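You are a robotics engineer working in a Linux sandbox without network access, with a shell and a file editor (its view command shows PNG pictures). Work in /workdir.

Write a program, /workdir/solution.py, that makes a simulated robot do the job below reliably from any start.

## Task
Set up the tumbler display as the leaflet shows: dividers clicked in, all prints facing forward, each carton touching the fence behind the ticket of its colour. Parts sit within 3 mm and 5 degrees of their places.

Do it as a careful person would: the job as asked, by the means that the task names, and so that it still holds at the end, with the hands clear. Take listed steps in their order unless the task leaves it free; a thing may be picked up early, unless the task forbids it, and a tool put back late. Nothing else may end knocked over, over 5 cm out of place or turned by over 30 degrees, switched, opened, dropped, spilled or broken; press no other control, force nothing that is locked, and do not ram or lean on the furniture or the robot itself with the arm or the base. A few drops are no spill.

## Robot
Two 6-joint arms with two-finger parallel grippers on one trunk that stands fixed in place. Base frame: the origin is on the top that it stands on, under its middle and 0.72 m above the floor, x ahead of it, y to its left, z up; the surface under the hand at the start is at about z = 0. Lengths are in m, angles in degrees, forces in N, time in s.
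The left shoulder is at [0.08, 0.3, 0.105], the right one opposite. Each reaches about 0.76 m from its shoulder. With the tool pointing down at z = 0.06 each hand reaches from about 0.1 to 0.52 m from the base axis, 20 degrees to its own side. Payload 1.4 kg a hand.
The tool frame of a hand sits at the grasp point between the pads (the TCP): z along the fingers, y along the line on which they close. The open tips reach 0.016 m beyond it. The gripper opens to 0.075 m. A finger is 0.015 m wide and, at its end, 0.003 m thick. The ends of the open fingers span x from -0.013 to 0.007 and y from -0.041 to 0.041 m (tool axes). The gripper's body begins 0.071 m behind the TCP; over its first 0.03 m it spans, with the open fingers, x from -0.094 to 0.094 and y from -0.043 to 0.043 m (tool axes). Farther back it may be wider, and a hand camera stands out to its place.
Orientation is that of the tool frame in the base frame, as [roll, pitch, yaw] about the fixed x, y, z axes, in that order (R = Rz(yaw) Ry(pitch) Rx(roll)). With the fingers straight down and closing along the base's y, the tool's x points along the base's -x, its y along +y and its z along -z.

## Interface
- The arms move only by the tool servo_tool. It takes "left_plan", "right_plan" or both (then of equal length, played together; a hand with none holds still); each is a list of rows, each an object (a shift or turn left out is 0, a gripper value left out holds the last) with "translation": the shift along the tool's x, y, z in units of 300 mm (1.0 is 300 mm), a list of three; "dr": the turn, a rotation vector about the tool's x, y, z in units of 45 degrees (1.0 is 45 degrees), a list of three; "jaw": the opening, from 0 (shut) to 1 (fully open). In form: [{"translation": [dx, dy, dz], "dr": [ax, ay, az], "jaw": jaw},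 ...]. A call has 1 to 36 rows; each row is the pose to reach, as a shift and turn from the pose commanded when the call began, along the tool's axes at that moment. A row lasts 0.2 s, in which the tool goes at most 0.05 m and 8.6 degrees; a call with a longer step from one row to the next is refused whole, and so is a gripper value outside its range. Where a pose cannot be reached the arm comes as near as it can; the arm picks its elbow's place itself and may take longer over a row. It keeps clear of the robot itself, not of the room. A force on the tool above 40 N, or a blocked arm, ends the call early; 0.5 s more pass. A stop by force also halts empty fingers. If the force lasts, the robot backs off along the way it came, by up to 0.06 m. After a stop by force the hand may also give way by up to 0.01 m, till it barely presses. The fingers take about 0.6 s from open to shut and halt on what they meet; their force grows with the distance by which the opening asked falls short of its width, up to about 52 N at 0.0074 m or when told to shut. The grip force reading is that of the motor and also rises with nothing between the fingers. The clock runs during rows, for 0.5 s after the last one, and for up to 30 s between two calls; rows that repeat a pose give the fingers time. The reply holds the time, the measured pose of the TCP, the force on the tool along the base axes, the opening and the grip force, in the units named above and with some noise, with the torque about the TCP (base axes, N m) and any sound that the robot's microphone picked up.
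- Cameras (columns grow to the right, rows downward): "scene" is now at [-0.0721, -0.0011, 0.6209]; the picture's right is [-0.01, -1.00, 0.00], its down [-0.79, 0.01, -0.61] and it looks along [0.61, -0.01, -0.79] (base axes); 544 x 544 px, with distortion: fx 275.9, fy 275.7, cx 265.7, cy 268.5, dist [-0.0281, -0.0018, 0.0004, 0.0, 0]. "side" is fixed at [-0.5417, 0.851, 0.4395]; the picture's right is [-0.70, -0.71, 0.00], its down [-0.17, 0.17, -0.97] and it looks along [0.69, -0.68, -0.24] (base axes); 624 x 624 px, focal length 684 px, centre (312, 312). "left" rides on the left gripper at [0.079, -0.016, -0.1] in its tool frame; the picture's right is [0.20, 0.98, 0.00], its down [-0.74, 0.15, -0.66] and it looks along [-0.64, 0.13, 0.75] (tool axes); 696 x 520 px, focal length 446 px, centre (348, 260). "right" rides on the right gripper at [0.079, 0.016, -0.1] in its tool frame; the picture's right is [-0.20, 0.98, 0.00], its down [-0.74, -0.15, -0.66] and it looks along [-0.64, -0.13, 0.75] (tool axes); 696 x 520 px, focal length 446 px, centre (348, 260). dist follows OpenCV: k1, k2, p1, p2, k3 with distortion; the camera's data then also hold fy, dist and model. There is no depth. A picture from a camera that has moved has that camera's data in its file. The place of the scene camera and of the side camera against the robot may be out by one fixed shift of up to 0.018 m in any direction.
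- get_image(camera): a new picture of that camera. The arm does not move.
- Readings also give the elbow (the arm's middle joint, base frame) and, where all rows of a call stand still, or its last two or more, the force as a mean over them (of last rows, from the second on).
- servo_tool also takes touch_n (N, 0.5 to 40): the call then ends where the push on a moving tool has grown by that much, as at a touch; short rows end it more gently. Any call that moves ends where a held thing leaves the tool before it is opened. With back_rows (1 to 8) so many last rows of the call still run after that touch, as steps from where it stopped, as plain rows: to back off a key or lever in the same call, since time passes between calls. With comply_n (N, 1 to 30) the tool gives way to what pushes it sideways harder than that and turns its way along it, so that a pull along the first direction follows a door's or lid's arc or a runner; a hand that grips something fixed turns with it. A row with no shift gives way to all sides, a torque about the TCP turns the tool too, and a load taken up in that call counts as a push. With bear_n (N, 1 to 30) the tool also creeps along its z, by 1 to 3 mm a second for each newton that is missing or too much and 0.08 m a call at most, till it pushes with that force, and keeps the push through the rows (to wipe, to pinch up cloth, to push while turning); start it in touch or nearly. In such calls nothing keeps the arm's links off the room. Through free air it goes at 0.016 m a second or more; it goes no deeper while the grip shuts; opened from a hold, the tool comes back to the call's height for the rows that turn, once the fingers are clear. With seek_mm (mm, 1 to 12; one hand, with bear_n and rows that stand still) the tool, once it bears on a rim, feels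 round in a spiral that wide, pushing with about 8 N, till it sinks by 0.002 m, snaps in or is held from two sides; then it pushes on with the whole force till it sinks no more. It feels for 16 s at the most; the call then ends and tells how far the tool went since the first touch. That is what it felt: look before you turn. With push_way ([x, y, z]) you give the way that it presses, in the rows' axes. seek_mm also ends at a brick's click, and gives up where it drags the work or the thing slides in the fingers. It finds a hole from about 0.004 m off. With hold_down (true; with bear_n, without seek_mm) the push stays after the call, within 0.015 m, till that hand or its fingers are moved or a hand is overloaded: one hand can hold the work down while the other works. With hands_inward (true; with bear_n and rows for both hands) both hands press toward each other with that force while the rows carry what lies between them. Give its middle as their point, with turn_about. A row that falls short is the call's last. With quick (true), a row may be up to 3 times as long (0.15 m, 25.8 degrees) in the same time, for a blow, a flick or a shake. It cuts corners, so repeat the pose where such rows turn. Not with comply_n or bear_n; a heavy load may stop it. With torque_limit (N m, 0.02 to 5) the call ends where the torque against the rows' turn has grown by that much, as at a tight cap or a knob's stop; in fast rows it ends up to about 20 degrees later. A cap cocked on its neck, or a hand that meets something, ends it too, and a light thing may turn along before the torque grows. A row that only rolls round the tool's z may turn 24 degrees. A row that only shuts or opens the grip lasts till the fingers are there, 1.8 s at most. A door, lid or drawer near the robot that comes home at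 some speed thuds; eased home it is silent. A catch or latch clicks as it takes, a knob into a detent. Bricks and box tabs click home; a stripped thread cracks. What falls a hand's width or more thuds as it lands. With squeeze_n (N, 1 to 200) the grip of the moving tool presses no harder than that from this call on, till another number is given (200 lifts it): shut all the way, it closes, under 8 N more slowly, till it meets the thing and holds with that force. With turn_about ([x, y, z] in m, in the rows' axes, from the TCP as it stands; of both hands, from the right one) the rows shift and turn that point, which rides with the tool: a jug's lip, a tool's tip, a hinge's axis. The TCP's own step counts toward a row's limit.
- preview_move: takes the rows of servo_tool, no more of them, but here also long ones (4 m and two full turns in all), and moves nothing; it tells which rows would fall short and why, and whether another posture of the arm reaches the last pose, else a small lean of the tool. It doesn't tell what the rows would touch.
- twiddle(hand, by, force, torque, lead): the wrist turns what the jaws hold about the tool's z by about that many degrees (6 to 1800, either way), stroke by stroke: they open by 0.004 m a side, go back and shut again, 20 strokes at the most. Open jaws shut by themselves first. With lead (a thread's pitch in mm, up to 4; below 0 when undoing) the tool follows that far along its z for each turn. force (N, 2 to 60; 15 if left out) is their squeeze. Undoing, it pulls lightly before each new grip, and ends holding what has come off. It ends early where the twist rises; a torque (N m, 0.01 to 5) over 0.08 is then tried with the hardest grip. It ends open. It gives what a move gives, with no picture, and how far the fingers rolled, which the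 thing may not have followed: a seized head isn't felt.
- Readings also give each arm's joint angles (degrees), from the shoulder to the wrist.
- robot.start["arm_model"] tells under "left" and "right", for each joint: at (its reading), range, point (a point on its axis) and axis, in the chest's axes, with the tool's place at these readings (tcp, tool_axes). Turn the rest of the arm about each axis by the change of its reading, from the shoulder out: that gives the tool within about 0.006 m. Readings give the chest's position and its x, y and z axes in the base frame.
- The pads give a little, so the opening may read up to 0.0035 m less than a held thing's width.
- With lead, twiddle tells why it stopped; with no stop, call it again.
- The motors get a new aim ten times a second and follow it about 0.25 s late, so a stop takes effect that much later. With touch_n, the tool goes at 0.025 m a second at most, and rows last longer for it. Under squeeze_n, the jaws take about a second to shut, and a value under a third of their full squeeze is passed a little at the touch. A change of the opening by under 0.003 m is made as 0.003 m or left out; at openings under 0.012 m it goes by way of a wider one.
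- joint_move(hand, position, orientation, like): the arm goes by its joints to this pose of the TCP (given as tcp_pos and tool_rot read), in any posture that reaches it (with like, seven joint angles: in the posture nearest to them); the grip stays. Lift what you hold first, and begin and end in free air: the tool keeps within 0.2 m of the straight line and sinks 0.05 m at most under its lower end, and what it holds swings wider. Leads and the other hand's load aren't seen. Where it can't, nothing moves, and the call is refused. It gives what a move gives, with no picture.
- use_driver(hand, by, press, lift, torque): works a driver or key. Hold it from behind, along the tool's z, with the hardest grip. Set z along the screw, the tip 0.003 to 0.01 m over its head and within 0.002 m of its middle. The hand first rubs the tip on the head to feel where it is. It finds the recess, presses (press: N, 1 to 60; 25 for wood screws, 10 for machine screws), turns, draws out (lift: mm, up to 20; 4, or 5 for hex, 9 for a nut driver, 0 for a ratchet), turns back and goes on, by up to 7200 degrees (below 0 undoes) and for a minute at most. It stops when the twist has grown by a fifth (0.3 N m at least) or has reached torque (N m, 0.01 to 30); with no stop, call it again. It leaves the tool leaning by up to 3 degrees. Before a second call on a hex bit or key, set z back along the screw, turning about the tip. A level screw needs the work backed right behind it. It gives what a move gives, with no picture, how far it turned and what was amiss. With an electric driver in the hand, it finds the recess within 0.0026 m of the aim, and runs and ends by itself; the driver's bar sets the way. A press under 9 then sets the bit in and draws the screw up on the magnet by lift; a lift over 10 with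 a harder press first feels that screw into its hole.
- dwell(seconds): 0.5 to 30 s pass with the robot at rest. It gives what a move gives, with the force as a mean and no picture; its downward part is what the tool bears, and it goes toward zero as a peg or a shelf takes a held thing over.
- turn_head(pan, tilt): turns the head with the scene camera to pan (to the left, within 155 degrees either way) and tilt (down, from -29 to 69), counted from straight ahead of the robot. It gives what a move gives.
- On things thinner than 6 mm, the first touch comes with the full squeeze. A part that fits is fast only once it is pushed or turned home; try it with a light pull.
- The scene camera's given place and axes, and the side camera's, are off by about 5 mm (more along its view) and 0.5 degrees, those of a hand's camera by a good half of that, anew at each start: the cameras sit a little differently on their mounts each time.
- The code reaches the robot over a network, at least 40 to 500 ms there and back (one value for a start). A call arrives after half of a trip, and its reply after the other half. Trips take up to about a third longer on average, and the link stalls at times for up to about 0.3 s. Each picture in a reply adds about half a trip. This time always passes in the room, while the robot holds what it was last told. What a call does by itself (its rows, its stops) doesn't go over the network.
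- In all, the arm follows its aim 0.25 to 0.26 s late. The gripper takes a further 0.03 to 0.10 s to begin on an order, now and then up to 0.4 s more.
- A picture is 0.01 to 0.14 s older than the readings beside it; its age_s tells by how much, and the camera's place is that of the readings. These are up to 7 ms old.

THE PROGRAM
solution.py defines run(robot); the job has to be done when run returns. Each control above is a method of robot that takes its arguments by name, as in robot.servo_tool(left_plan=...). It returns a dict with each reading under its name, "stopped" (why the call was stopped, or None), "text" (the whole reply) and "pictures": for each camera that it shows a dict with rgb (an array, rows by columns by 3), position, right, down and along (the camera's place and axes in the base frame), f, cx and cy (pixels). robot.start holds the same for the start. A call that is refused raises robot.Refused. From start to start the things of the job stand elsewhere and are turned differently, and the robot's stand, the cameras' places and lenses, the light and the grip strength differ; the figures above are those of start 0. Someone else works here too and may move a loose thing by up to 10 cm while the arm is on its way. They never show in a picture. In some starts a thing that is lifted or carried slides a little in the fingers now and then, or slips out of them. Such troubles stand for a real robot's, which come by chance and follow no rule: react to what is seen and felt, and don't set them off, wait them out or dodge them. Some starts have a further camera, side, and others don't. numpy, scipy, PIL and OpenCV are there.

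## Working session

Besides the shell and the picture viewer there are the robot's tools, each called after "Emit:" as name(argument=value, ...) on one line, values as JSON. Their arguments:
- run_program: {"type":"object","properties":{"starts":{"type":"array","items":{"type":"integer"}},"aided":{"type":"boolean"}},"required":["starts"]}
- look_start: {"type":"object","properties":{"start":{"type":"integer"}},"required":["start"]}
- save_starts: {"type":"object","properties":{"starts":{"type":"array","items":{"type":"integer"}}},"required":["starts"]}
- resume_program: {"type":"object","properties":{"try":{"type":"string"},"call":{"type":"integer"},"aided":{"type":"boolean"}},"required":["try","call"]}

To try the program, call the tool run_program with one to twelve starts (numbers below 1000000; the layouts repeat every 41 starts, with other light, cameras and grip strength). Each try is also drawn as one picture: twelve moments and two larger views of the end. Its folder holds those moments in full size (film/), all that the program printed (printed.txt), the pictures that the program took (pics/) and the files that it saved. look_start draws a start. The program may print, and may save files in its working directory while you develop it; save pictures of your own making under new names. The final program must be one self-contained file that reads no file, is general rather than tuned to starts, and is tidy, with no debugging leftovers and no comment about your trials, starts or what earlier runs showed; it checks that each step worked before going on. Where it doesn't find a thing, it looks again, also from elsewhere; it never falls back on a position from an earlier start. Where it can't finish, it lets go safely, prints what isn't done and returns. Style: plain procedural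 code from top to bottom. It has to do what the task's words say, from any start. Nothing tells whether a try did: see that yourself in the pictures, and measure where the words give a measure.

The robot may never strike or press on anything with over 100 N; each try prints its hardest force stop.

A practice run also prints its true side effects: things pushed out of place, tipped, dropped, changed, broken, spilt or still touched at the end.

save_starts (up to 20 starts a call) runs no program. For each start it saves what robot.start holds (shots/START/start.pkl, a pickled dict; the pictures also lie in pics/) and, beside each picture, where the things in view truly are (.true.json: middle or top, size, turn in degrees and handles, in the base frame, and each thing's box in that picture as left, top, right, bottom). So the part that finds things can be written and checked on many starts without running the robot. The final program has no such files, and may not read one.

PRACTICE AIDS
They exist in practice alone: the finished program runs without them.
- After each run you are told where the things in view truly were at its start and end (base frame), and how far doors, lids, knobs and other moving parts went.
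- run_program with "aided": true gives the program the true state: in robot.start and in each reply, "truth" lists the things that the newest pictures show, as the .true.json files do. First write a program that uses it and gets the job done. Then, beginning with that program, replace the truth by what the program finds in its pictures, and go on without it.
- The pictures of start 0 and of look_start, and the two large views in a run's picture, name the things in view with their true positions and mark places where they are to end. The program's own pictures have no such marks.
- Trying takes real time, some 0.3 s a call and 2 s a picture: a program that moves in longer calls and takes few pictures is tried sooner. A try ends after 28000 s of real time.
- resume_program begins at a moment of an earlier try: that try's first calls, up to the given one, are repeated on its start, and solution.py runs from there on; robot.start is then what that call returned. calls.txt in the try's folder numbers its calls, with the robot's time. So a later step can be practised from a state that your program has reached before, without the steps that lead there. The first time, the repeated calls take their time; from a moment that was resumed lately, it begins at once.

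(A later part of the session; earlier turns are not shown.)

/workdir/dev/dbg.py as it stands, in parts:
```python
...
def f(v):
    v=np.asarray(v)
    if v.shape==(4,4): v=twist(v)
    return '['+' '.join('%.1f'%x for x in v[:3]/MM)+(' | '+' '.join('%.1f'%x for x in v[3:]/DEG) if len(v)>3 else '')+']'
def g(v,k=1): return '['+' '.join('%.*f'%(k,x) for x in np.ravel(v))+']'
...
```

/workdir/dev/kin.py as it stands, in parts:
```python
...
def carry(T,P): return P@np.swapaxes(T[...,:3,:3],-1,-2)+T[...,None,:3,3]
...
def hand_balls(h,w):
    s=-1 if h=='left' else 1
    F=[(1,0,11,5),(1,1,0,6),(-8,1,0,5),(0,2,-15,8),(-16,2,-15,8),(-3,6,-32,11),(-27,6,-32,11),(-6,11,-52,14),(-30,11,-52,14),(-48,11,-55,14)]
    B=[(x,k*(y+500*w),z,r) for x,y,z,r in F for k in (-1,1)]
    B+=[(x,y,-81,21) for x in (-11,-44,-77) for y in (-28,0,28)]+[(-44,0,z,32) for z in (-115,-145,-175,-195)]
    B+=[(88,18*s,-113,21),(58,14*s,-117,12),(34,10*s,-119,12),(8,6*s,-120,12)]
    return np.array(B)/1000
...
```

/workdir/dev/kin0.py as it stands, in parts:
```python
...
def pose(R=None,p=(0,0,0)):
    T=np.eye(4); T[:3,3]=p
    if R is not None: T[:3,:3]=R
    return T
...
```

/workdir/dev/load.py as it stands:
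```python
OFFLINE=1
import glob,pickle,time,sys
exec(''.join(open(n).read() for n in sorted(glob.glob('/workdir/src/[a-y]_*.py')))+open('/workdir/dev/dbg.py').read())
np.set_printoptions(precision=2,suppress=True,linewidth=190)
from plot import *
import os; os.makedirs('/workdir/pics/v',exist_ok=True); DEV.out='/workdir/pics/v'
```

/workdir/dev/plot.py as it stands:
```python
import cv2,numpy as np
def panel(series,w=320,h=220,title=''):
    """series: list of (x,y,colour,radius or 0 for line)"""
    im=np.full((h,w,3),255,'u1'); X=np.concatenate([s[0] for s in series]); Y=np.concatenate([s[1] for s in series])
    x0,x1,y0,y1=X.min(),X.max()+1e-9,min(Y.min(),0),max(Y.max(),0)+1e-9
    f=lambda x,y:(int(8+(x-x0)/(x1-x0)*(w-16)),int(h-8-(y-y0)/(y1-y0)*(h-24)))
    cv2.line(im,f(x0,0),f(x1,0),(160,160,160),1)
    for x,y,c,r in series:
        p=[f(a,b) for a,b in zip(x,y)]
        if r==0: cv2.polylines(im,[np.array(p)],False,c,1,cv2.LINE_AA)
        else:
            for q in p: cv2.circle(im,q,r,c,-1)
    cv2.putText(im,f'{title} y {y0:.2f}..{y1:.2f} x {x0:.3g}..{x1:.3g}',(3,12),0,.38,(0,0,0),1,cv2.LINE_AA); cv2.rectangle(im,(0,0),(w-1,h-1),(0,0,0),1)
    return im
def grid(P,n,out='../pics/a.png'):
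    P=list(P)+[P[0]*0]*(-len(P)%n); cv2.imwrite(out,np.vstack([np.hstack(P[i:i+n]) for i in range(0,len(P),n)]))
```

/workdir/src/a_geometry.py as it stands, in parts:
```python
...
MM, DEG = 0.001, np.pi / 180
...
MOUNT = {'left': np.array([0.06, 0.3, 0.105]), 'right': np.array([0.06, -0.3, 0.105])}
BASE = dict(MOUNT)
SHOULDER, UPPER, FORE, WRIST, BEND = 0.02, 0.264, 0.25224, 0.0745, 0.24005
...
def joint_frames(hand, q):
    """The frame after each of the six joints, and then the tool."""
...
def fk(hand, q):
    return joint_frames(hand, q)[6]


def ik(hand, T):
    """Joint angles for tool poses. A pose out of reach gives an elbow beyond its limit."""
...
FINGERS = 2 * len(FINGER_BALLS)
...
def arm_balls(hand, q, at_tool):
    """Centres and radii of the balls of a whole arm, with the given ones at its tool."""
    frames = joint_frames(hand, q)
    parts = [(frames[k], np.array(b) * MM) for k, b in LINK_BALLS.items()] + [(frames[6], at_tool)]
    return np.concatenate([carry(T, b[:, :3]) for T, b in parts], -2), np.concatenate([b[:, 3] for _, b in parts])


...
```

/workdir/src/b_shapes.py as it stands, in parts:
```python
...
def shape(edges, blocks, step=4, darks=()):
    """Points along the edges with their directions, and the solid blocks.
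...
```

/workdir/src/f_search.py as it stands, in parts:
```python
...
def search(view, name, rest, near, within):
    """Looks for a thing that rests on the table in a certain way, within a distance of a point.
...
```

```bash
cd /workdir; cat dev/dbg.py | head -150; sed -n 1445,1495p runs/056_start2999/out.txt | cut -c1-260
```

```text
import os,pickle,time
class DEV:
    n=0; last=None; im=None; log=[]; out='.'; quiet=False; truth=None
    def draw(im,view,model,T,boxes,col,scale=1):
        k,uv,n=in_sight(view,model,T,boxes)
        for u in uv: cv2.circle(im,tuple((((u+.5)*scale-.5)*16).astype(int)),12,col,-1,cv2.LINE_AA,4)
    def image(view,scale=1):
        im=np.clip(view['rgb'][...,::-1],0,255).astype('u1').copy()
        return cv2.resize(im,None,fx=scale,fy=scale,interpolation=cv2.INTER_CUBIC)
    def located(view,name,m,T0,T1,boxes,share,seen,z,found):
        if view['rgb'] is not DEV.last: DEV.last=view['rgb']; DEV.n+=1; DEV.im=DEV.image(view); DEV.row=0
        if not found: DEV.draw(DEV.im,view,m,T0,boxes,(255,0,255))
        DEV.draw(DEV.im,view,m,T1,boxes,(0,255,0) if found else (0,0,255)); DEV.row+=1
        cv2.putText(DEV.im,f'{DEV.n} {name} {share:.2f} {seen} z{norm(z):.1f}',(4,len(DEV.im)-16*DEV.row+10),0,.5,(0,255,255),1,cv2.LINE_AA)
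        cv2.imwrite(f'{DEV.out}/v{DEV.n:03d}.jpg',DEV.im)
        v=twist(inv(T0)@T1)
        if not DEV.quiet: print(f'    v{DEV.n} {view["camera"][:5]} {name} {"ok" if found else "MISS"} {share:.2f}/{seen} z={norm(z):.1f}',f(v))
def f(v):
    v=np.asarray(v)
    if v.shape==(4,4): v=twist(v)
    return '['+' '.join('%.1f'%x for x in v[:3]/MM)+(' | '+' '.join('%.1f'%x for x in v[3:]/DEG) if len(v)>3 else '')+']'
def g(v,k=1): return '['+' '.join('%.*f'%(k,x) for x in np.ravel(v))+']'
def _sent(hand,part,opening,options,reply):
    DEV.log.append(('move',hand,np.vstack([ARMS[hand]['aim'],part]),ARMS[hand]['q'],opening,options,{k:v for k,v in reply.items() if k!='truth'}))
    if reply.get('truth'): DEV.truth=reply['truth']
DEV.sent=_sent
DEV.say=lambda *a:print(*a,flush=True)
def _true(x):
    return place(*x['centre'][:2],x['yaw']*DEG+(np.pi/2 if 'divider' in x['name'] else 0),x['centre'][2])
def _check(name):
    tr=WORLD['robot'].truth if hasattr(WORLD['robot'],'truth') else None
    if not tr: return
    D=[x for x in tr if 'deck' in x['name']]; k=THINGS[name]['kind']; c=pose_of(name)@shift(z=SIZE[k][2]/2e3)
    X=[x for x in tr if k in x['name']]
    if not D or not X: return
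    x=min(X,key=lambda x:norm(x['centre']-c[:3,3])); D=place(*D[0]['centre'][:2],D[0]['yaw']*DEG)
    print('  TRUE',name,'in deck',f((inv(D)@_true(x))[:3,3]),'believed',f((inv(pose_of('deck'))@c)[:3,3]),'tilt',x['tilt'],'yaw',round(np.degrees(yaw_of(inv(D)@_true(x)))),x['foot_top_z'])
DEV.check=_check
def _end():
    tr=WORLD['robot'].get_image(camera='scene').get('truth') or []
    D=[place(*x['centre'][:2],x['yaw']*DEG) for x in tr if 'deck' in x['name']]
    for x in tr if D else []: print('END',x['name'],f((inv(D[0])@_true(x))[:3,3]),'tilt',x['tilt'],'yaw',round(np.degrees(yaw_of(inv(D[0])@_true(x)))))
DEV.end=_end
DEV.trail=[]; DEV.placed={}
def _felt(way,start,held):
    k=int(np.abs(way).argmax()); t=np.array(DEV.trail); DEV.trail=[]
    print('  feel',g(way,0),'from',f(start),'to',f(t[-1,:3]*MM),'held' if held else 'free',len(t))
    print('    trail',' '.join('%.1f%s/%.1f'%(r[k],'' if k==2 else ',%.1f'%r[2],r[3]) for r in t))
DEV.felt=_felt
def _moved(tr):
    D=[place(*x['centre'][:2],x['yaw']*DEG) for x in tr if 'deck' in x['name']]
    for x in tr if D else []:
        p=(inv(D[0])@_true(x))[:3,3]/MM; z=[v for k,v in (('carton',81),('ticket',26),('fence',25),('divider',36)) if k in x['name']]
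        if z and abs(p[0])<110 and abs(p[1])<86 and abs(p[2]-z[0])<2:
            key=(x['name'],round(p[0]/33)); v=np.r_[p[:2],x['tilt']]; old=DEV.placed.get(key)
            if old is None or (np.abs(v-old)>(2.4,2.2,2.5)).any():
                if old is not None: print('  MOVED',key,g(old),'->',g(v),'v',DEV.n)
                DEV.placed[key]=v
class Spy:
    def __init__(s,r): s.r=r; s.truth=r.start.get('truth'); s.start=r.start; s.Refused=r.Refused
    def __getattr__(s,k):
        def call(**kw):
            r=getattr(s.r,k)(**kw)
            DEV.pics+=k=='get_image'
            if k=='get_image' and r.get('truth'): s.truth=r['truth']; _moved(s.truth)
            return r
        return call
def setup_truth(robot):
    begin(robot if isinstance(robot,Spy) else Spy(robot))
    add_truth(robot.start['truth'])
def add_truth(tr):
    O={}
    for x in tr: O.setdefault(x['name'],[]).append(place(*x['centre'][:2],x['yaw']*DEG))
    def add(n,k,on,T,s):
        if n not in THINGS: set_thing(n,on,T,s,kind=k,shape=SHAPES[k])
    F=(4,4,.1,.02,.02,1)
    if 'display deck' in O: add('deck','deck',None,O['display deck'][0],F)
    if 'header board' in O:
        H=O['header board'][0]; add('header rack','header rack',None,H,F); add('header','header','header rack',shift(z=.005),IN_SLOT); add('fence','fence','header rack',shift(0,-.046,.005),IN_SLOT)
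        add('divider rack','divider rack',None,H@place(.03,-.174,np.pi/2),F)
        for i in range(4): add(f'divider {i+1}','divider','divider rack',shift(0,.04*i-.06,.006),IN_SLOT)
        add('ticket rack','ticket rack',None,H@shift(.58,-.214),F)
        for c,x in (('blue',-.062),('yellow',0),('pink',.062)): add(f'ticket {round(x/.062)+2}','ticket','ticket rack',shift(x,0,.005),IN_SLOT); THINGS[f'ticket {round(x/.062)+2}']['colour']=c
    for i,T in enumerate(O.get('little tumbler carton',[])): add(list(LANES)[i]+' carton','carton',None,T,F); THINGS[list(LANES)[i]+' carton'].update(colour=list(LANES)[i],votes=np.array([1.,0,0,0]))
    if 'leaflet' in O and 'leaflet' not in THINGS: set_thing('leaflet',None,O['leaflet'][0]@shift(0,-.094)@LEAFLET_LEAN,(4,4,4,1,1,1),kind='leaflet',shape=SHAPES['leaflet'])
def run(robot):
    import traceback,sys
    old=sys.stdout; sys.stdout=open('out.txt','w',buffering=1)
    try: run2(Spy(robot)); DEV.end()
    except Exception: traceback.print_exc(file=sys.stdout); print('CRASH'); old.write(traceback.format_exc()[-200:])
    finally: pickle.dump(DEV.log,open('log.pkl','wb')); sys.stdout=old
DEV.pics=0; DEV.ring=[]; DEV.troubles=0
def snapshot():
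    import copy
    return copy.deepcopy(({n:{k:v for k,v in t.items() if k!='shape'} for n,t in THINGS.items()},{h:dict(a,heard='') for h,a in ARMS.items()},WORLD['errors'],DEV.pics,DEV.n))
def restore(s):
    import copy
    T,A,WORLD['errors'],DEV.pics,DEV.n=copy.deepcopy(s); THINGS.clear(); THINGS.update(T); ARMS.update(A)
    for h in HANDS:
        if h+' base' not in THINGS: set_thing(h+' base',None,shift(*MOUNT[h]),[0]*6)
        BASE[h]=pose_of(h+' base')[:3,3]
    for n,t in THINGS.items(): t['shape']=SHAPES.get(t['kind'] or n) if 'fingers' not in n else finger_shape(n.split()[0],.075)
_take_view=take_view
def take_view(eye):
    DEV.ring=DEV.ring[-11:]+[(eye,snapshot())]
    return _take_view(eye)
def _trouble(self,*a):
    Exception.__init__(self,*a)
    if 'OFFLINE' in globals(): return
    import traceback
    DEV.troubles+=1; print('RAISE',DEV.troubles,*a,'@',' '.join(x.name for x in traceback.extract_stack()[-7:-1]),'call',len(DEV.log)+DEV.pics)
    if DEV.troubles<12: pickle.dump(DEV.ring+[('now',snapshot())],open(f'trouble{DEV.troubles}.pkl','wb'))
Trouble.__init__=_trouble

def doubt_between(name, on, T):
    A = outward(inv(T)) @ (errors_of(name) - errors_of(on))
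    return A @ WORLD['errors'] @ A.T
  drag 1 [24.6 -7.6 -0.1 | 0.0 -0.0 4.2] lag [-9.8 -9.7 35.9 | 0.9 -0.0 0.2] grip [-1.3 0.4 3.7 | 1.7 1.1 1.2] 0.0035 [-7.  19.2  8.6]
    v339 scene deck MISS 0.44/199 z=1.0 [-7.1 -6.9 0.0 | 0.0 0.0 -0.0]
    v340 left  deck MISS 0.98/8 z=1.0 [-2.6 -7.9 -0.9 | 0.1 -0.1 1.9]
  drag 2 [25.9 5.0 -0.1 | 0.0 -0.0 9.0] lag [-9.2 11.0 34.7 | 13.3 -0.2 3.6] grip [-1.5 7.0 8.6 | 4.1 1.3 0.2] 0.0042 [-11.   19.2   9.1]
    v341 scene deck MISS 0.51/259 z=0.9 [-8.5 -6.9 0.0 | 0.0 0.0 0.1]
    v342 left  deck ok 0.94/45 z=0.8 [-7.3 -3.9 2.4 | 0.1 0.2 0.0]
  deck ease [0.31 0.31 0.00] 0.43799855878541044
PLAN ticket 2 -66 0.5488326803745223 right [0.0 0.0 36.2 | -0.0 -172.5 -0.0]
    travel left 3 gap [7 86 123 122 52] [6.9] [25 -30 72 48 0 0] [0] room [7]
    arrive [0.3 0.1 -0.9 | -0.0 -0.5 0.1]
    standoff [21 41] [0 -17 22] [6 14] [15 11]
    travel right 3 gap [60 88 81 59 24] [24.0] [-73 -18 128 77 -2 17] [10] room [40]
    arrive [-0.8 0.8 -0.0 | 0.2 0.0 -0.0]
    v343 right ticket rack ok 0.90/231 z=1.7 [4.6 -3.0 3.3 | -0.4 -0.7 0.8]
    offlook ticket rack [3.4 -1.7 -2.9] base [8.1 4.8 -2.0] bias [-1.0 -0.4 -1.0 -0.0 -0.9 -3.8]
    travel right 3 gap [33 35 43 43 19] [18.7] [-71 -21 134 74 -3 20] [16] room [19]
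    arrive [-0.5 0.2 -1.0 | 0.1 0.1 -0.0]
    v344 right ticket rack ok 0.87/269 z=0.6 [0.0 -0.4 -0.4 | -0.1 -0.1 -0.1]
    v344 right ticket 2 ok 0.85/71 z=0.8 [0.0 -0.4 -0.2 | -0.6 0.2 0.2]
    v345 right ticket rack ok 0.87/261 z=1.2 [0.4 -0.3 -0.0 | 0.0 -0.0 0.2]
    v345 right ticket 2 ok 0.84/71 z=0.4 [0.0 0.0 -0.2 | 0.0 0.0 0.0]
  stopped: None ["right hand out of reach, approached as far as the arm can: row 2 (row 2: the arm would meet the robot's body; short by 0.005 m and 0.0 degrees)"]
RAISE 4 the hand met something on its way to the ticket 2 @ set_up persist do_step fetch take close_on call 1021
Trouble: the hand met something on its way to the ticket 2
    travel right 3 gap [24 44 73 90 65] [24.0] [-25 -30 72 48 0 0] [13] room [31]
    arrive [0.0 -0.9 -1.3 | 0.1 -0.1 0.2]
    v346 scene deck ok 0.54/382 z=0.6 [-0.6 -3.0 0.0 | 0.0 0.0 0.3]
    v346 scene leaflet stand ok 0.82/446 z=0.3 [-0.0 -0.0 -0.0 | 0.0 -0.0 -0.0]
    v347 scene deck MISS 0.52/382 z=0.1 [0.0 -0.0 0.0 | 0.0 0.0 0.0]
    v347 scene leaflet stand ok 0.83/446 z=0.3 [-0.0 -0.0 -0.0 | 0.0 -0.0 -0.0]
  ticket ticket 1 pink [0.0 0.8 0.0] [1.37 0.00 -1.37 0.00]
  ticket ticket 2 yellow [0.8 0.0 0.0] [1.41 0.00 -1.41 0.00]
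  ticket ticket 3 blue [0.0 0.0 0.7] [1.22 0.00 -1.22 0.00]
  deck ease [0.27 0.26 0.04] 0.5362075789788382
PLAN ticket 2 -66 0.48020807594788295 right [0.0 0.0 35.4 | -0.0 -165.0 -0.0]
    standoff [21 38] [12 -11 22] [8 24] [13 8]
    travel right 3 gap [49 91 78 53 24] [24.2] [-71 -10 125 80 -5 19] [0] room [38]
    arrive [-0.5 1.2 -2.3 | 0.0 -0.1 -0.1]
    v348 right ticket rack ok 0.84/302 z=0.9 [-1.5 0.6 -3.2 | -0.3 0.0 -0.2]
    offlook ticket rack [-1.7 1.8 2.9] base [9.4 5.8 1.5] bias [-0.9 -0.4 -1.0 0.1 -0.6 -3.7]
    travel right 3 gap [43 46 48 43 18] [17.5] [-74 -12 132 75 -4 16] [18] room [18]
    arrive [-0.8 -0.1 -0.6 | -0.1 0.1 -0.2]
    v349 right ticket rack ok 0.87/255 z=1.5 [0.7 0.3 1.6 | 0.3 0.0 0.1]
    v349 right ticket 2 ok 0.84/71 z=0.5 [-0.2 -0.0 -0.2 | -0.0 0.1 0.1]
  stopped: None ["right hand out of reach, approached as far as the arm can: row 3 (row 3: the arm would meet the robot's body; short by 0.004 m and 0.0 degrees)"]
RAISE 5 the hand met something on its way to the ticket 2 @ set_up persist do_step fetch take close_on call 1032
Trouble: the hand met something on its way to the ticket 2
    travel right 3 gap [24 62 87 90 67] [24.0] [-25 -30 72 48 0 0] [15] room [24]
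    arrive [0.4 1.0 -0.6 | 0.1 0.0 -0.0]
    v350 scene deck MISS 0.53/382 z=0.1 [0.1 0.0 0.0 | 0.0 0.0 0.0]
    v350 scene leaflet stand ok 0.83/446 z=0.3 [-0.0 -0.0 -0.0 | 0.0 -0.0 -0.0]
```

```bash
cd /workdir/dev; cat > an80.py <<'E'
from load import *
rows=[]
for run in sorted(glob.glob('/workdir/runs/*/log.pkl')):
    try: L=pickle.load(open(run,'rb'))
    except Exception as e: continue
    for i,e in enumerate(L):
        if e[0]!='move' or len(e)<7: continue
        hand,aims,rep=e[1],e[2],e[6]
        if not isinstance(aims,np.ndarray) or aims.ndim!=2 or aims.shape[1]!=6: continue
        R=Rotation.from_euler('xyz',rep[hand+'_tool_rot'],degrees=True).as_matrix()
        T=pose(R,rep[hand+'_tcp_pos']); w=rep[hand+'_gripper_width']
        b=hand_balls(hand,w)[:FINGERS]
        c=carry(T,b[:,:3])-MOUNT[hand]; d=norm(c[:,:2],axis=1)-b[:,3]
        body="robot's body" in rep['text']
        if d.min()<0.068 and T[2,3]<0.12:
            ca=carry(fk(hand,aims[-1]),b[:,:3])-BASE[hand]; da=norm(ca[:,:2],axis=1)-b[:,3]
            k=d.argmin()
            m=re.search(r'row \d+: the arm would meet.*?m ',rep['text'])
            print(run.split('/')[-2],i,hand,'BODY' if body else 'ok  ','tcp',f(T[:3,3]-MOUNT[hand]*(1,1,0)),'w %.0f'%(w/MM),'d %.1f aim %.1f'%(d.min()/MM,da.min()/MM),'ball',k//2,'zdir',g(T[:3,2],2),'az %.0f'%np.degrees(np.arctan2(c[k,1],c[k,0])),len(aims)-1,m and m[0][:6]+m[0][-8:])
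E
python3 an80.py | tail -120
```

```text
043_start252 55 right ok   tcp [123.5 -17.8 96.4] w 75 d 63.2 aim 60.5 ball 9 zdir [0.04 -0.03 -1.00] az -18 5 None
043_start262 766 right ok   tcp [60.9 -70.9 78.9] w 35 d 64.5 aim 67.2 ball 9 zdir [-0.04 -0.11 -0.99] az -64 3 None
043_start262 977 right ok   tcp [62.8 -47.9 45.7] w 9 d 66.2 aim 62.8 ball 0 zdir [-0.02 0.52 -0.86] az -36 2 None
055_start3009 829 right ok   tcp [59.7 -49.9 44.0] w 10 d 64.6 aim 66.0 ball 0 zdir [-0.03 0.53 -0.85] az -39 3 None
055_start3009 830 right ok   tcp [60.6 -43.4 44.0] w 10 d 61.5 aim 62.7 ball 0 zdir [-0.03 0.53 -0.85] az -34 1 None
055_start3009 831 right ok   tcp [61.0 -43.4 44.2] w 2 d 65.1 aim 65.8 ball 0 zdir [-0.03 0.53 -0.85] az -32 3 None
055_start3009 832 right ok   tcp [60.5 -42.4 78.2] w 2 d 64.1 aim 64.4 ball 0 zdir [-0.03 0.53 -0.85] az -31 5 None
056_start2999 489 right ok   tcp [116.4 -12.8 88.0] w 75 d 59.4 aim 62.4 ball 9 zdir [-0.01 0.11 -0.99] az -20 5 None
056_start3009 969 right ok   tcp [60.0 -51.9 43.3] w 10 d 66.1 aim 65.9 ball 0 zdir [-0.03 0.53 -0.85] az -40 3 None
056_start3009 970 right ok   tcp [61.1 -45.0 43.3] w 10 d 62.9 aim 62.3 ball 0 zdir [-0.02 0.52 -0.86] az -35 1 None
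056_start3009 971 right ok   tcp [60.9 -44.8 43.3] w 2 d 66.0 aim 65.7 ball 0 zdir [-0.02 0.52 -0.86] az -33 3 None
056_start3009 972 right ok   tcp [61.0 -44.8 77.4] w 2 d 66.1 aim 65.8 ball 0 zdir [-0.02 0.52 -0.86] az -33 5 None
```

```bash
cd /workdir/dev; sed -i 's/if d.min()<0.068 and T\[2,3\]<0.12:/if body or (d.min()<0.078 and T[2,3]<0.06):/' an80.py; python3 an80.py | tail -120; ls ../runs/*/log.pkl | wc -l
```

```text
025_start56 48 right BODY tcp [176.7 123.4 62.0] w 3 d 178.9 aim 162.3 ball 9 zdir [0.53 0.16 -0.83] az 34 25 row 220.004 m 
025_start56 49 right BODY tcp [176.7 123.4 62.0] w 3 d 178.9 aim 191.8 ball 9 zdir [0.53 0.16 -0.83] az 34 24 row 1:0.003 m 
025_start56 50 right BODY tcp [176.7 123.4 62.0] w 3 d 178.9 aim 165.7 ball 9 zdir [0.53 0.16 -0.83] az 34 21 row 2:0.004 m 
025_start56 51 right BODY tcp [176.7 123.4 62.0] w 3 d 178.9 aim 151.9 ball 9 zdir [0.53 0.16 -0.83] az 34 23 row 2:0.005 m 
025_start56 52 right BODY tcp [176.7 123.4 62.0] w 3 d 178.9 aim 137.8 ball 9 zdir [0.53 0.16 -0.83] az 34 28 row 1:0.004 m 
025_start56 53 right BODY tcp [176.7 123.4 61.9] w 3 d 178.9 aim 123.5 ball 9 zdir [0.53 0.16 -0.83] az 34 34 row 1:0.004 m 
025_start56 54 right BODY tcp [176.7 123.4 61.9] w 3 d 178.8 aim 117.5 ball 9 zdir [0.53 0.16 -0.83] az 34 36 row 2:0.006 m 
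025_start56 55 right BODY tcp [176.7 123.4 61.9] w 3 d 178.8 aim 187.3 ball 9 zdir [0.53 0.16 -0.83] az 34 36 row 1:0.004 m 
025_start56 66 right BODY tcp [184.6 120.8 53.0] w 3 d 193.6 aim 151.9 ball 9 zdir [0.32 0.17 -0.93] az 37 7 row 2:0.005 m 
025_start56 67 right BODY tcp [184.6 120.8 53.0] w 3 d 193.6 aim 138.1 ball 9 zdir [0.32 0.17 -0.93] az 37 27 row 1:0.003 m 
025_start56 68 right BODY tcp [184.6 120.8 53.0] w 3 d 193.6 aim 124.1 ball 9 zdir [0.32 0.17 -0.93] az 37 33 row 1:0.003 m 
025_start56 69 right BODY tcp [184.6 120.8 53.0] w 3 d 193.6 aim 115.7 ball 9 zdir [0.32 0.17 -0.93] az 37 36 row 2:0.006 m 
025_start56 70 right BODY tcp [184.6 120.8 53.0] w 3 d 193.6 aim 193.3 ball 9 zdir [0.32 0.17 -0.93] az 37 29 row 1:0.006 m 
025_start56 88 right BODY tcp [182.5 118.4 47.7] w 3 d 195.1 aim 153.1 ball 9 zdir [0.24 0.14 -0.96] az 37 6 row 6:0.004 m 
025_start56 89 right BODY tcp [182.5 118.4 47.7] w 3 d 195.1 aim 198.2 ball 9 zdir [0.24 0.14 -0.96] az 37 16 row 1:0.005 m 
025_start56 91 right BODY tcp [177.8 109.8 39.2] w 14 d 188.3 aim 179.2 ball 9 zdir [0.22 0.10 -0.97] az 37 8 row 1:0.008 m 
026_start205 59 right BODY tcp [215.5 231.8 175.3] w 3 d 251.1 aim 180.3 ball 9 zdir [0.78 0.60 -0.20] az 46 22 row 180.003 m 
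028_start207 110 right BODY tcp [180.6 11.7 35.0] w 21 d 157.0 aim 124.9 ball 9 zdir [0.03 0.03 -1.00] az 10 4 row 4:0.006 m 
031_start265 28 right BODY tcp [172.8 -8.2 39.2] w 29 d 152.4 aim 155.9 ball 9 zdir [0.08 -0.04 -1.00] az -11 5 row 1:0.003 m 
031_start265 73 right BODY tcp [218.3 6.5 42.5] w 24 d 188.8 aim 118.5 ball 9 zdir [0.27 -0.03 -0.96] az 9 3 row 2:0.005 m 
031_start265 74 right BODY tcp [218.3 6.5 42.5] w 24 d 188.8 aim 215.7 ball 9 zdir [0.27 -0.03 -0.96] az 9 13 row 2:0.002 m 
031_start265 76 right BODY tcp [187.8 7.3 39.4] w 32 d 161.1 aim 155.0 ball 9 zdir [0.15 -0.01 -0.99] az 11 9 row 1:0.008 m 
043_start262 764 right BODY tcp [59.1 -76.5 61.5] w 20 d 71.7 aim 74.7 ball 9 zdir [-0.04 -0.13 -0.99] az -62 4 row 4:0.007 m 
043_start262 976 right ok   tcp [62.0 -53.4 44.9] w 9 d 68.9 aim 66.1 ball 0 zdir [-0.01 0.53 -0.85] az -39 3 None
043_start262 977 right ok   tcp [62.8 -47.9 45.7] w 9 d 66.2 aim 62.8 ball 0 zdir [-0.02 0.52 -0.86] az -36 2 None
043_start262 978 right ok   tcp [61.7 -47.4 45.8] w 2 d 68.1 aim 66.0 ball 0 zdir [-0.03 0.52 -0.85] az -34 3 None
055_start3009 652 right BODY tcp [58.7 -77.4 52.5] w 20 d 84.1 aim 81.7 ball 0 zdir [-0.03 0.15 -0.99] az -57 4 row 3:0.004 m 
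055_start3009 660 right BODY tcp [60.8 -74.9 47.9] w 20 d 78.6 aim 78.2 ball 9 zdir [-0.03 0.03 -1.00] az -63 3 row 3:0.003 m 
055_start3009 661 right ok   tcp [63.1 -74.7 48.1] w 35 d 76.1 aim 75.3 ball 9 zdir [-0.02 0.03 -1.00] az -67 3 None
055_start3009 667 right BODY tcp [56.9 -82.1 72.5] w 20 d 84.1 aim 84.2 ball 9 zdir [-0.04 0.04 -1.00] az -67 3 row 2:0.005 m 
055_start3009 828 right ok   tcp [60.8 -64.8 44.9] w 10 d 75.6 aim 76.1 ball 0 zdir [-0.03 0.53 -0.85] az -46 6 None
055_start3009 829 right ok   tcp [59.7 -49.9 44.0] w 10 d 64.6 aim 66.0 ball 0 zdir [-0.03 0.53 -0.85] az -39 3 None
055_start3009 830 right ok   tcp [60.6 -43.4 44.0] w 10 d 61.5 aim 62.7 ball 0 zdir [-0.03 0.53 -0.85] az -34 1 None
055_start3009 831 right ok   tcp [61.0 -43.4 44.2] w 2 d 65.1 aim 65.8 ball 0 zdir [-0.03 0.53 -0.85] az -32 3 None
056_start2999 711 right BODY tcp [57.0 -85.7 51.1] w 20 d 89.9 aim 88.1 ball 1 zdir [-0.02 0.13 -0.99] az -61 3 row 2:0.005 m 
056_start2999 718 right BODY tcp [55.8 -89.8 59.4] w 20 d 91.9 aim 90.6 ball 0 zdir [-0.02 0.26 -0.96] az -62 3 row 3:0.004 m 
056_start2999 726 right BODY tcp [57.0 -80.8 58.7] w 20 d 85.6 aim 82.7 ball 1 zdir [-0.02 0.14 -0.99] az -60 3 row 1:0.005 m 
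056_start2999 734 right BODY tcp [56.0 -92.0 43.9] w 20 d 93.9 aim 91.4 ball 0 zdir [-0.02 0.27 -0.96] az -62 3 row 3:0.005 m 
056_start2999 742 right BODY tcp [57.1 -91.0 44.1] w 20 d 94.7 aim 93.5 ball 1 zdir [-0.02 0.14 -0.99] az -63 3 row 3:0.004 m 
056_start2999 749 right BODY tcp [56.2 -87.4 70.7] w 20 d 90.0 aim 85.5 ball 0 zdir [-0.02 0.26 -0.97] az -61 3 row 2:0.009 m 
056_start2999 757 right BODY tcp [57.2 -86.3 57.4] w 20 d 84.1 aim 83.5 ball 9 zdir [-0.02 -0.00 -1.00] az -68 3 row 2:0.009 m 
056_start2999 765 right BODY tcp [57.1 -86.8 59.1] w 20 d 91.0 aim 88.3 ball 1 zdir [-0.02 0.13 -0.99] az -62 3 row 2:0.008 m 
056_start3009 764 right BODY tcp [59.8 -74.4 48.9] w 20 d 82.0 aim 81.6 ball 0 zdir [-0.03 0.17 -0.98] az -55 3 row 3:0.005 m 
056_start3009 772 right BODY tcp [59.3 -81.3 47.8] w 20 d 87.5 aim 86.8 ball 0 zdir [-0.04 0.17 -0.98] az -58 3 row 3:0.004 m 
056_start3009 780 right BODY tcp [58.2 -71.2 60.8] w 20 d 78.4 aim 76.8 ball 0 zdir [-0.03 0.17 -0.98] az -55 3 row 2: 0.01 m 
056_start3009 788 right BODY tcp [59.2 -75.2 52.5] w 20 d 82.3 aim 81.4 ball 0 zdir [-0.04 0.17 -0.98] az -56 3 row 3:0.009 m 
056_start3009 796 right BODY tcp [59.2 -80.8 47.6] w 20 d 87.0 aim 86.8 ball 0 zdir [-0.04 0.17 -0.98] az -58 3 row 3:0.004 m 
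056_start3009 804 right BODY tcp [58.8 -76.5 49.0] w 20 d 82.0 aim 80.6 ball 0 zdir [-0.04 0.30 -0.95] az -56 3 row 3:0.007 m 
056_start3009 968 right ok   tcp [58.6 -65.3 43.6] w 10 d 74.5 aim 75.1 ball 0 zdir [-0.02 0.52 -0.85] az -48 5 None
056_start3009 969 right ok   tcp [60.0 -51.9 43.3] w 10 d 66.1 aim 65.9 ball 0 zdir [-0.03 0.53 -0.85] az -40 3 None
056_start3009 970 right ok   tcp [61.1 -45.0 43.3] w 10 d 62.9 aim 62.3 ball 0 zdir [-0.02 0.52 -0.86] az -35 1 None
056_start3009 971 right ok   tcp [60.9 -44.8 43.3] w 2 d 66.0 aim 65.7 ball 0 zdir [-0.02 0.52 -0.86] az -33 3 None
94
```

```bash
cd /workdir/dev; cat > an81.py <<'E'
from load import *
rows=[]
def parts(hand,q,w):
    at_tool=hand_balls(hand,w)
    centres, radii = arm_balls(hand, q, at_tool)
    tool, size = centres[..., -len(at_tool):, :], at_tool[:, 3]
    foot = tool - BASE[hand]
    foot[..., 2] = np.maximum(foot[..., 2], 0)
    frames = joint_frames(hand, q)
    a = ((frames[4][..., :3, 3] - BASE[hand]) * frames[0][..., :3, 0]).sum(-1) - 0.03
    upper = carry(inv(frames[1]), tool); u0=upper.copy()
    upper[..., 2] -= np.clip(upper[..., 2], 0, UPPER)
    b=norm(foot, axis=-1) - 0.07-size; c=norm(upper, axis=-1) - 0.055-size
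    b[:FINGERS]=9
    return a,b.min(),b.argmin()-FINGERS,c.min(),c.argmin()-FINGERS,u0[-4],carry(inv(frames[0]),tool)[-4]
for run in sorted(glob.glob('/workdir/runs/*/log.pkl')):
    if int(run.split('/')[-2][:3])<33: continue
    try: L=pickle.load(open(run,'rb'))
    except Exception as e: continue
    for i,e in enumerate(L):
        if e[0]!='move' or len(e)<7: continue
        hand,aims,rep=e[1],e[2],e[6]
        if not isinstance(aims,np.ndarray) or aims.ndim!=2 or aims.shape[1]!=6: continue
        R=Rotation.from_euler('xyz',rep[hand+'_tool_rot'],degrees=True).as_matrix()
        T=pose(R,rep[hand+'_tcp_pos']); w=rep[hand+'_gripper_width']
        body="robot's body" in rep['text']
        if norm(T[:2,3]-MOUNT[hand][:2])>0.22 and not body: continue
        q=ik(hand,T); a,b,kb,c,kc,u,v=parts(hand,q,w)
        if body or min(b,c)<0.002:
            print(run.split('/')[-2],i,hand,'BODY' if body else 'ok  ','tcp',f(T[:3,3]-MOUNT[hand]*(1,1,0)),'a %.0f foot %.1f/%d upper %.1f/%d'%(a/MM,b/MM,kb,c/MM,kc),g(q/DEG,0),'cam1',f(u),'cam0',f(v))
E
python3 an81.py | tail -120
```

```text
039_start280 24 right ok   tcp [152.1 109.6 41.4] a 166 foot 3.9/17 upper 1.7/17 [38 -17 138 50 -4 -26] cam1 [68.0 -37.5 10.1] cam0 [81.9 -37.5 30.0]
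043_start252 55 right ok   tcp [123.5 -17.8 96.4] a 102 foot 29.5/0 upper 0.1/-12 [-26 -33 134 76 0 63] cam1 [114.0 125.0 48.6] cam0 [89.4 125.0 102.6]
043_start262 763 right ok   tcp [65.5 -77.8 70.4] a 87 foot 6.0/0 upper 1.0/-6 [-55 -38 141 70 6 36] cam1 [46.4 86.8 44.2] cam0 [28.9 86.8 63.4]
043_start262 764 right BODY tcp [59.1 -76.5 61.5] a 89 foot 2.1/0 upper -2.4/-6 [-57 -37 143 69 6 33] cam1 [37.2 81.3 43.2] cam0 [23.5 81.3 56.8]
043_start262 765 right ok   tcp [60.5 -76.6 61.0] a 90 foot 2.6/0 upper -4.7/-6 [-57 -37 143 69 5 33] cam1 [38.0 82.0 42.7] cam0 [24.9 82.0 57.0]
043_start262 766 right ok   tcp [60.9 -70.9 78.9] a 87 foot 7.6/0 upper -5.6/-12 [-55 -37 139 74 5 35] cam1 [49.1 85.3 57.5] cam0 [24.0 85.3 75.5]
043_start262 850 right ok   tcp [60.7 -146.9 42.6] a 134 foot 0.7/17 upper 3.0/17 [-66 -26 143 52 7 23] cam1 [51.0 60.3 3.3] cam0 [64.2 60.3 25.7]
043_start262 975 right ok   tcp [61.7 -67.6 46.0] a 171 foot 32.9/0 upper 1.1/17 [-73 2 136 73 -10 15] cam1 [49.9 58.8 85.6] cam0 [73.0 58.8 83.7]
043_start262 976 right ok   tcp [62.0 -53.4 44.9] a 159 foot 20.3/0 upper 1.6/17 [-70 -0 138 72 -9 17] cam1 [43.9 64.1 81.8] cam0 [63.4 64.1 82.0]
055_start3009 652 right BODY tcp [58.7 -77.4 52.5] a 129 foot 15.9/17 upper 5.0/17 [-66 -20 140 69 -2 23] cam1 [42.1 69.2 61.1] cam0 [38.1 69.2 72.0]
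055_start3009 660 right BODY tcp [60.8 -74.9 47.9] a 111 foot 7.7/0 upper 3.6/0 [-62 -28 143 67 1 27] cam1 [35.3 75.7 46.8] cam0 [29.3 75.7 57.9]
055_start3009 661 right ok   tcp [63.1 -74.7 48.1] a 111 foot 8.0/0 upper 1.4/-6 [-62 -28 143 66 -0 27] cam1 [36.0 76.5 47.1] cam0 [29.7 76.5 58.5]
055_start3009 667 right BODY tcp [56.9 -82.1 72.5] a 117 foot 22.1/0 upper 9.8/17 [-65 -27 137 72 1 25] cam1 [48.5 70.7 68.9] cam0 [32.2 70.7 83.4]
055_start3009 829 right ok   tcp [59.7 -49.9 44.0] a 156 foot 17.0/0 upper 0.4/17 [-70 -1 139 72 -9 17] cam1 [41.4 64.2 80.3] cam0 [60.3 64.2 80.9]
055_start3009 830 right ok   tcp [60.6 -43.4 44.0] a 150 foot 11.0/0 upper 0.9/17 [-69 -2 140 72 -9 18] cam1 [38.6 66.5 79.5] cam0 [55.6 66.5 80.9]
055_start3009 831 right ok   tcp [61.0 -43.4 44.2] a 150 foot 11.1/0 upper 0.9/17 [-69 -2 140 72 -10 18] cam1 [38.7 66.5 79.7] cam0 [55.6 66.5 81.1]
055_start3009 832 right ok   tcp [60.5 -42.4 78.2] a 150 foot 16.7/0 upper -1.9/-12 [-68 -7 136 82 -9 18] cam1 [48.1 66.3 110.2] cam0 [54.9 66.3 115.1]
056_start2999 489 right ok   tcp [116.4 -12.8 88.0] a 111 foot 23.4/0 upper -6.7/-12 [-32 -28 136 77 -5 57] cam1 [103.2 124.3 63.9] cam0 [80.7 124.3 105.1]
056_start2999 711 right BODY tcp [57.0 -85.7 51.1] a 132 foot 16.7/17 upper 7.6/17 [-69 -20 140 68 -2 23] cam1 [44.9 70.6 57.5] cam0 [42.5 70.6 69.4]
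056_start2999 718 right BODY tcp [55.8 -89.8 59.4] a 154 foot 31.9/17 upper 10.0/17 [-72 -12 135 72 -4 20] cam1 [55.2 65.9 76.0] cam0 [58.3 65.9 85.8]
056_start2999 726 right BODY tcp [57.0 -80.8 58.7] a 128 foot 19.9/0 upper 10.0/17 [-68 -22 139 70 -2 24] cam1 [46.4 72.4 64.5] cam0 [39.5 72.4 77.1]
056_start2999 734 right BODY tcp [56.0 -92.0 43.9] a 157 foot 23.0/17 upper 7.9/17 [-72 -10 137 68 -4 20] cam1 [52.2 65.7 62.5] cam0 [60.9 65.7 70.4]
056_start2999 742 right BODY tcp [57.1 -91.0 44.1] a 138 foot 14.3/17 upper 7.3/17 [-70 -18 140 66 -2 23] cam1 [45.7 69.7 51.2] cam0 [48.0 69.7 62.7]
056_start2999 749 right BODY tcp [56.2 -87.4 70.7] a 152 foot 37.3/0 upper 11.9/17 [-72 -13 133 75 -4 20] cam1 [57.7 66.3 86.0] cam0 [56.1 66.3 97.1]
056_start2999 757 right BODY tcp [57.2 -86.3 57.4] a 112 foot 13.6/17 upper 9.3/-6 [-66 -29 141 68 1 27] cam1 [42.1 75.3 51.0] cam0 [32.5 75.3 64.9]
056_start2999 765 right BODY tcp [57.1 -86.8 59.1] a 134 foot 22.2/17 upper 9.6/17 [-69 -20 138 70 -2 23] cam1 [48.9 70.2 64.4] cam0 [43.7 70.2 77.4]
056_start3009 764 right BODY tcp [59.8 -74.4 48.9] a 130 foot 16.1/17 upper 6.5/17 [-66 -19 141 68 -2 24] cam1 [41.5 71.3 59.1] cam0 [39.4 71.3 69.6]
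056_start3009 772 right BODY tcp [59.3 -81.3 47.8] a 136 foot 15.8/17 upper 5.7/17 [-67 -18 140 68 -2 23] cam1 [44.1 68.9 57.8] cam0 [44.5 68.9 68.4]
056_start3009 780 right BODY tcp [58.2 -71.2 60.8] a 127 foot 16.4/0 upper 5.9/-6 [-66 -21 139 72 -2 24] cam1 [44.6 71.6 70.3] cam0 [36.4 71.6 81.7]
056_start3009 788 right BODY tcp [59.2 -75.2 52.5] a 132 foot 18.4/17 upper 6.8/17 [-66 -19 140 69 -2 23] cam1 [43.4 70.5 62.5] cam0 [40.5 70.5 73.3]
056_start3009 796 right BODY tcp [59.2 -80.8 47.6] a 136 foot 15.7/17 upper 5.6/17 [-67 -18 140 68 -2 22] cam1 [43.8 68.8 57.9] cam0 [44.2 68.8 68.5]
056_start3009 804 right BODY tcp [58.8 -76.5 49.0] a 150 foot 23.9/17 upper 5.2/17 [-69 -11 138 70 -4 20] cam1 [47.5 65.8 69.9] cam0 [53.5 65.8 77.6]
056_start3009 968 right ok   tcp [58.6 -65.3 43.6] a 169 foot 30.5/0 upper 0.8/17 [-72 2 136 72 -8 16] cam1 [48.3 59.7 82.2] cam0 [70.9 59.7 80.6]
056_start3009 969 right ok   tcp [60.0 -51.9 43.3] a 158 foot 18.7/0 upper 0.1/17 [-70 -0 139 72 -9 17] cam1 [42.1 63.4 80.0] cam0 [61.6 63.4 80.3]
056_start3009 970 right ok   tcp [61.1 -45.0 43.3] a 150 foot 11.8/0 upper 0.4/17 [-69 -2 140 72 -10 18] cam1 [38.7 65.9 78.7] cam0 [55.4 65.9 80.2]
056_start3009 971 right ok   tcp [60.9 -44.8 43.3] a 150 foot 11.7/0 upper 0.4/17 [-69 -2 140 72 -9 18] cam1 [38.6 65.9 78.6] cam0 [55.3 65.9 80.2]
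056_start3009 972 right ok   tcp [61.0 -44.8 77.4] a 150 foot 17.8/0 upper -0.2/-12 [-69 -7 136 81 -10 18] cam1 [48.6 66.2 109.3] cam0 [55.2 66.2 114.3]
```

```bash
cd /workdir; ls shots/6 shots/6/pics start0/pics; python3 - <<'E'
from PIL import Image
import glob
a=Image.open('start0/pics/000_side.png').convert('RGB')
b=Image.open(glob.glob('shots/6/pics/*scene.png')[0]).convert('RGB').resize((624,624))
c=Image.open('runs/056_start2999/v345.jpg').convert('RGB').resize((835,624))
im=Image.new('RGB',(624*2+835,624)); im.paste(a,(0,0)); im.paste(b,(624,0)); im.paste(c,(1248,0)); im.save('pics/a.png')
E
```

```text
shots/6:
pics
start.pkl

shots/6/pics:
000_left.json
000_left.png
000_left.true.json
000_right.json
000_right.png
000_right.true.json
000_scene.json
000_scene.png
000_scene.true.json
000_side.json
000_side.png
000_side.true.json

start0/pics:
000_left.json
000_left.png
000_right.json
000_right.png
000_scene.json
000_scene.png
000_side.json
000_side.png
```

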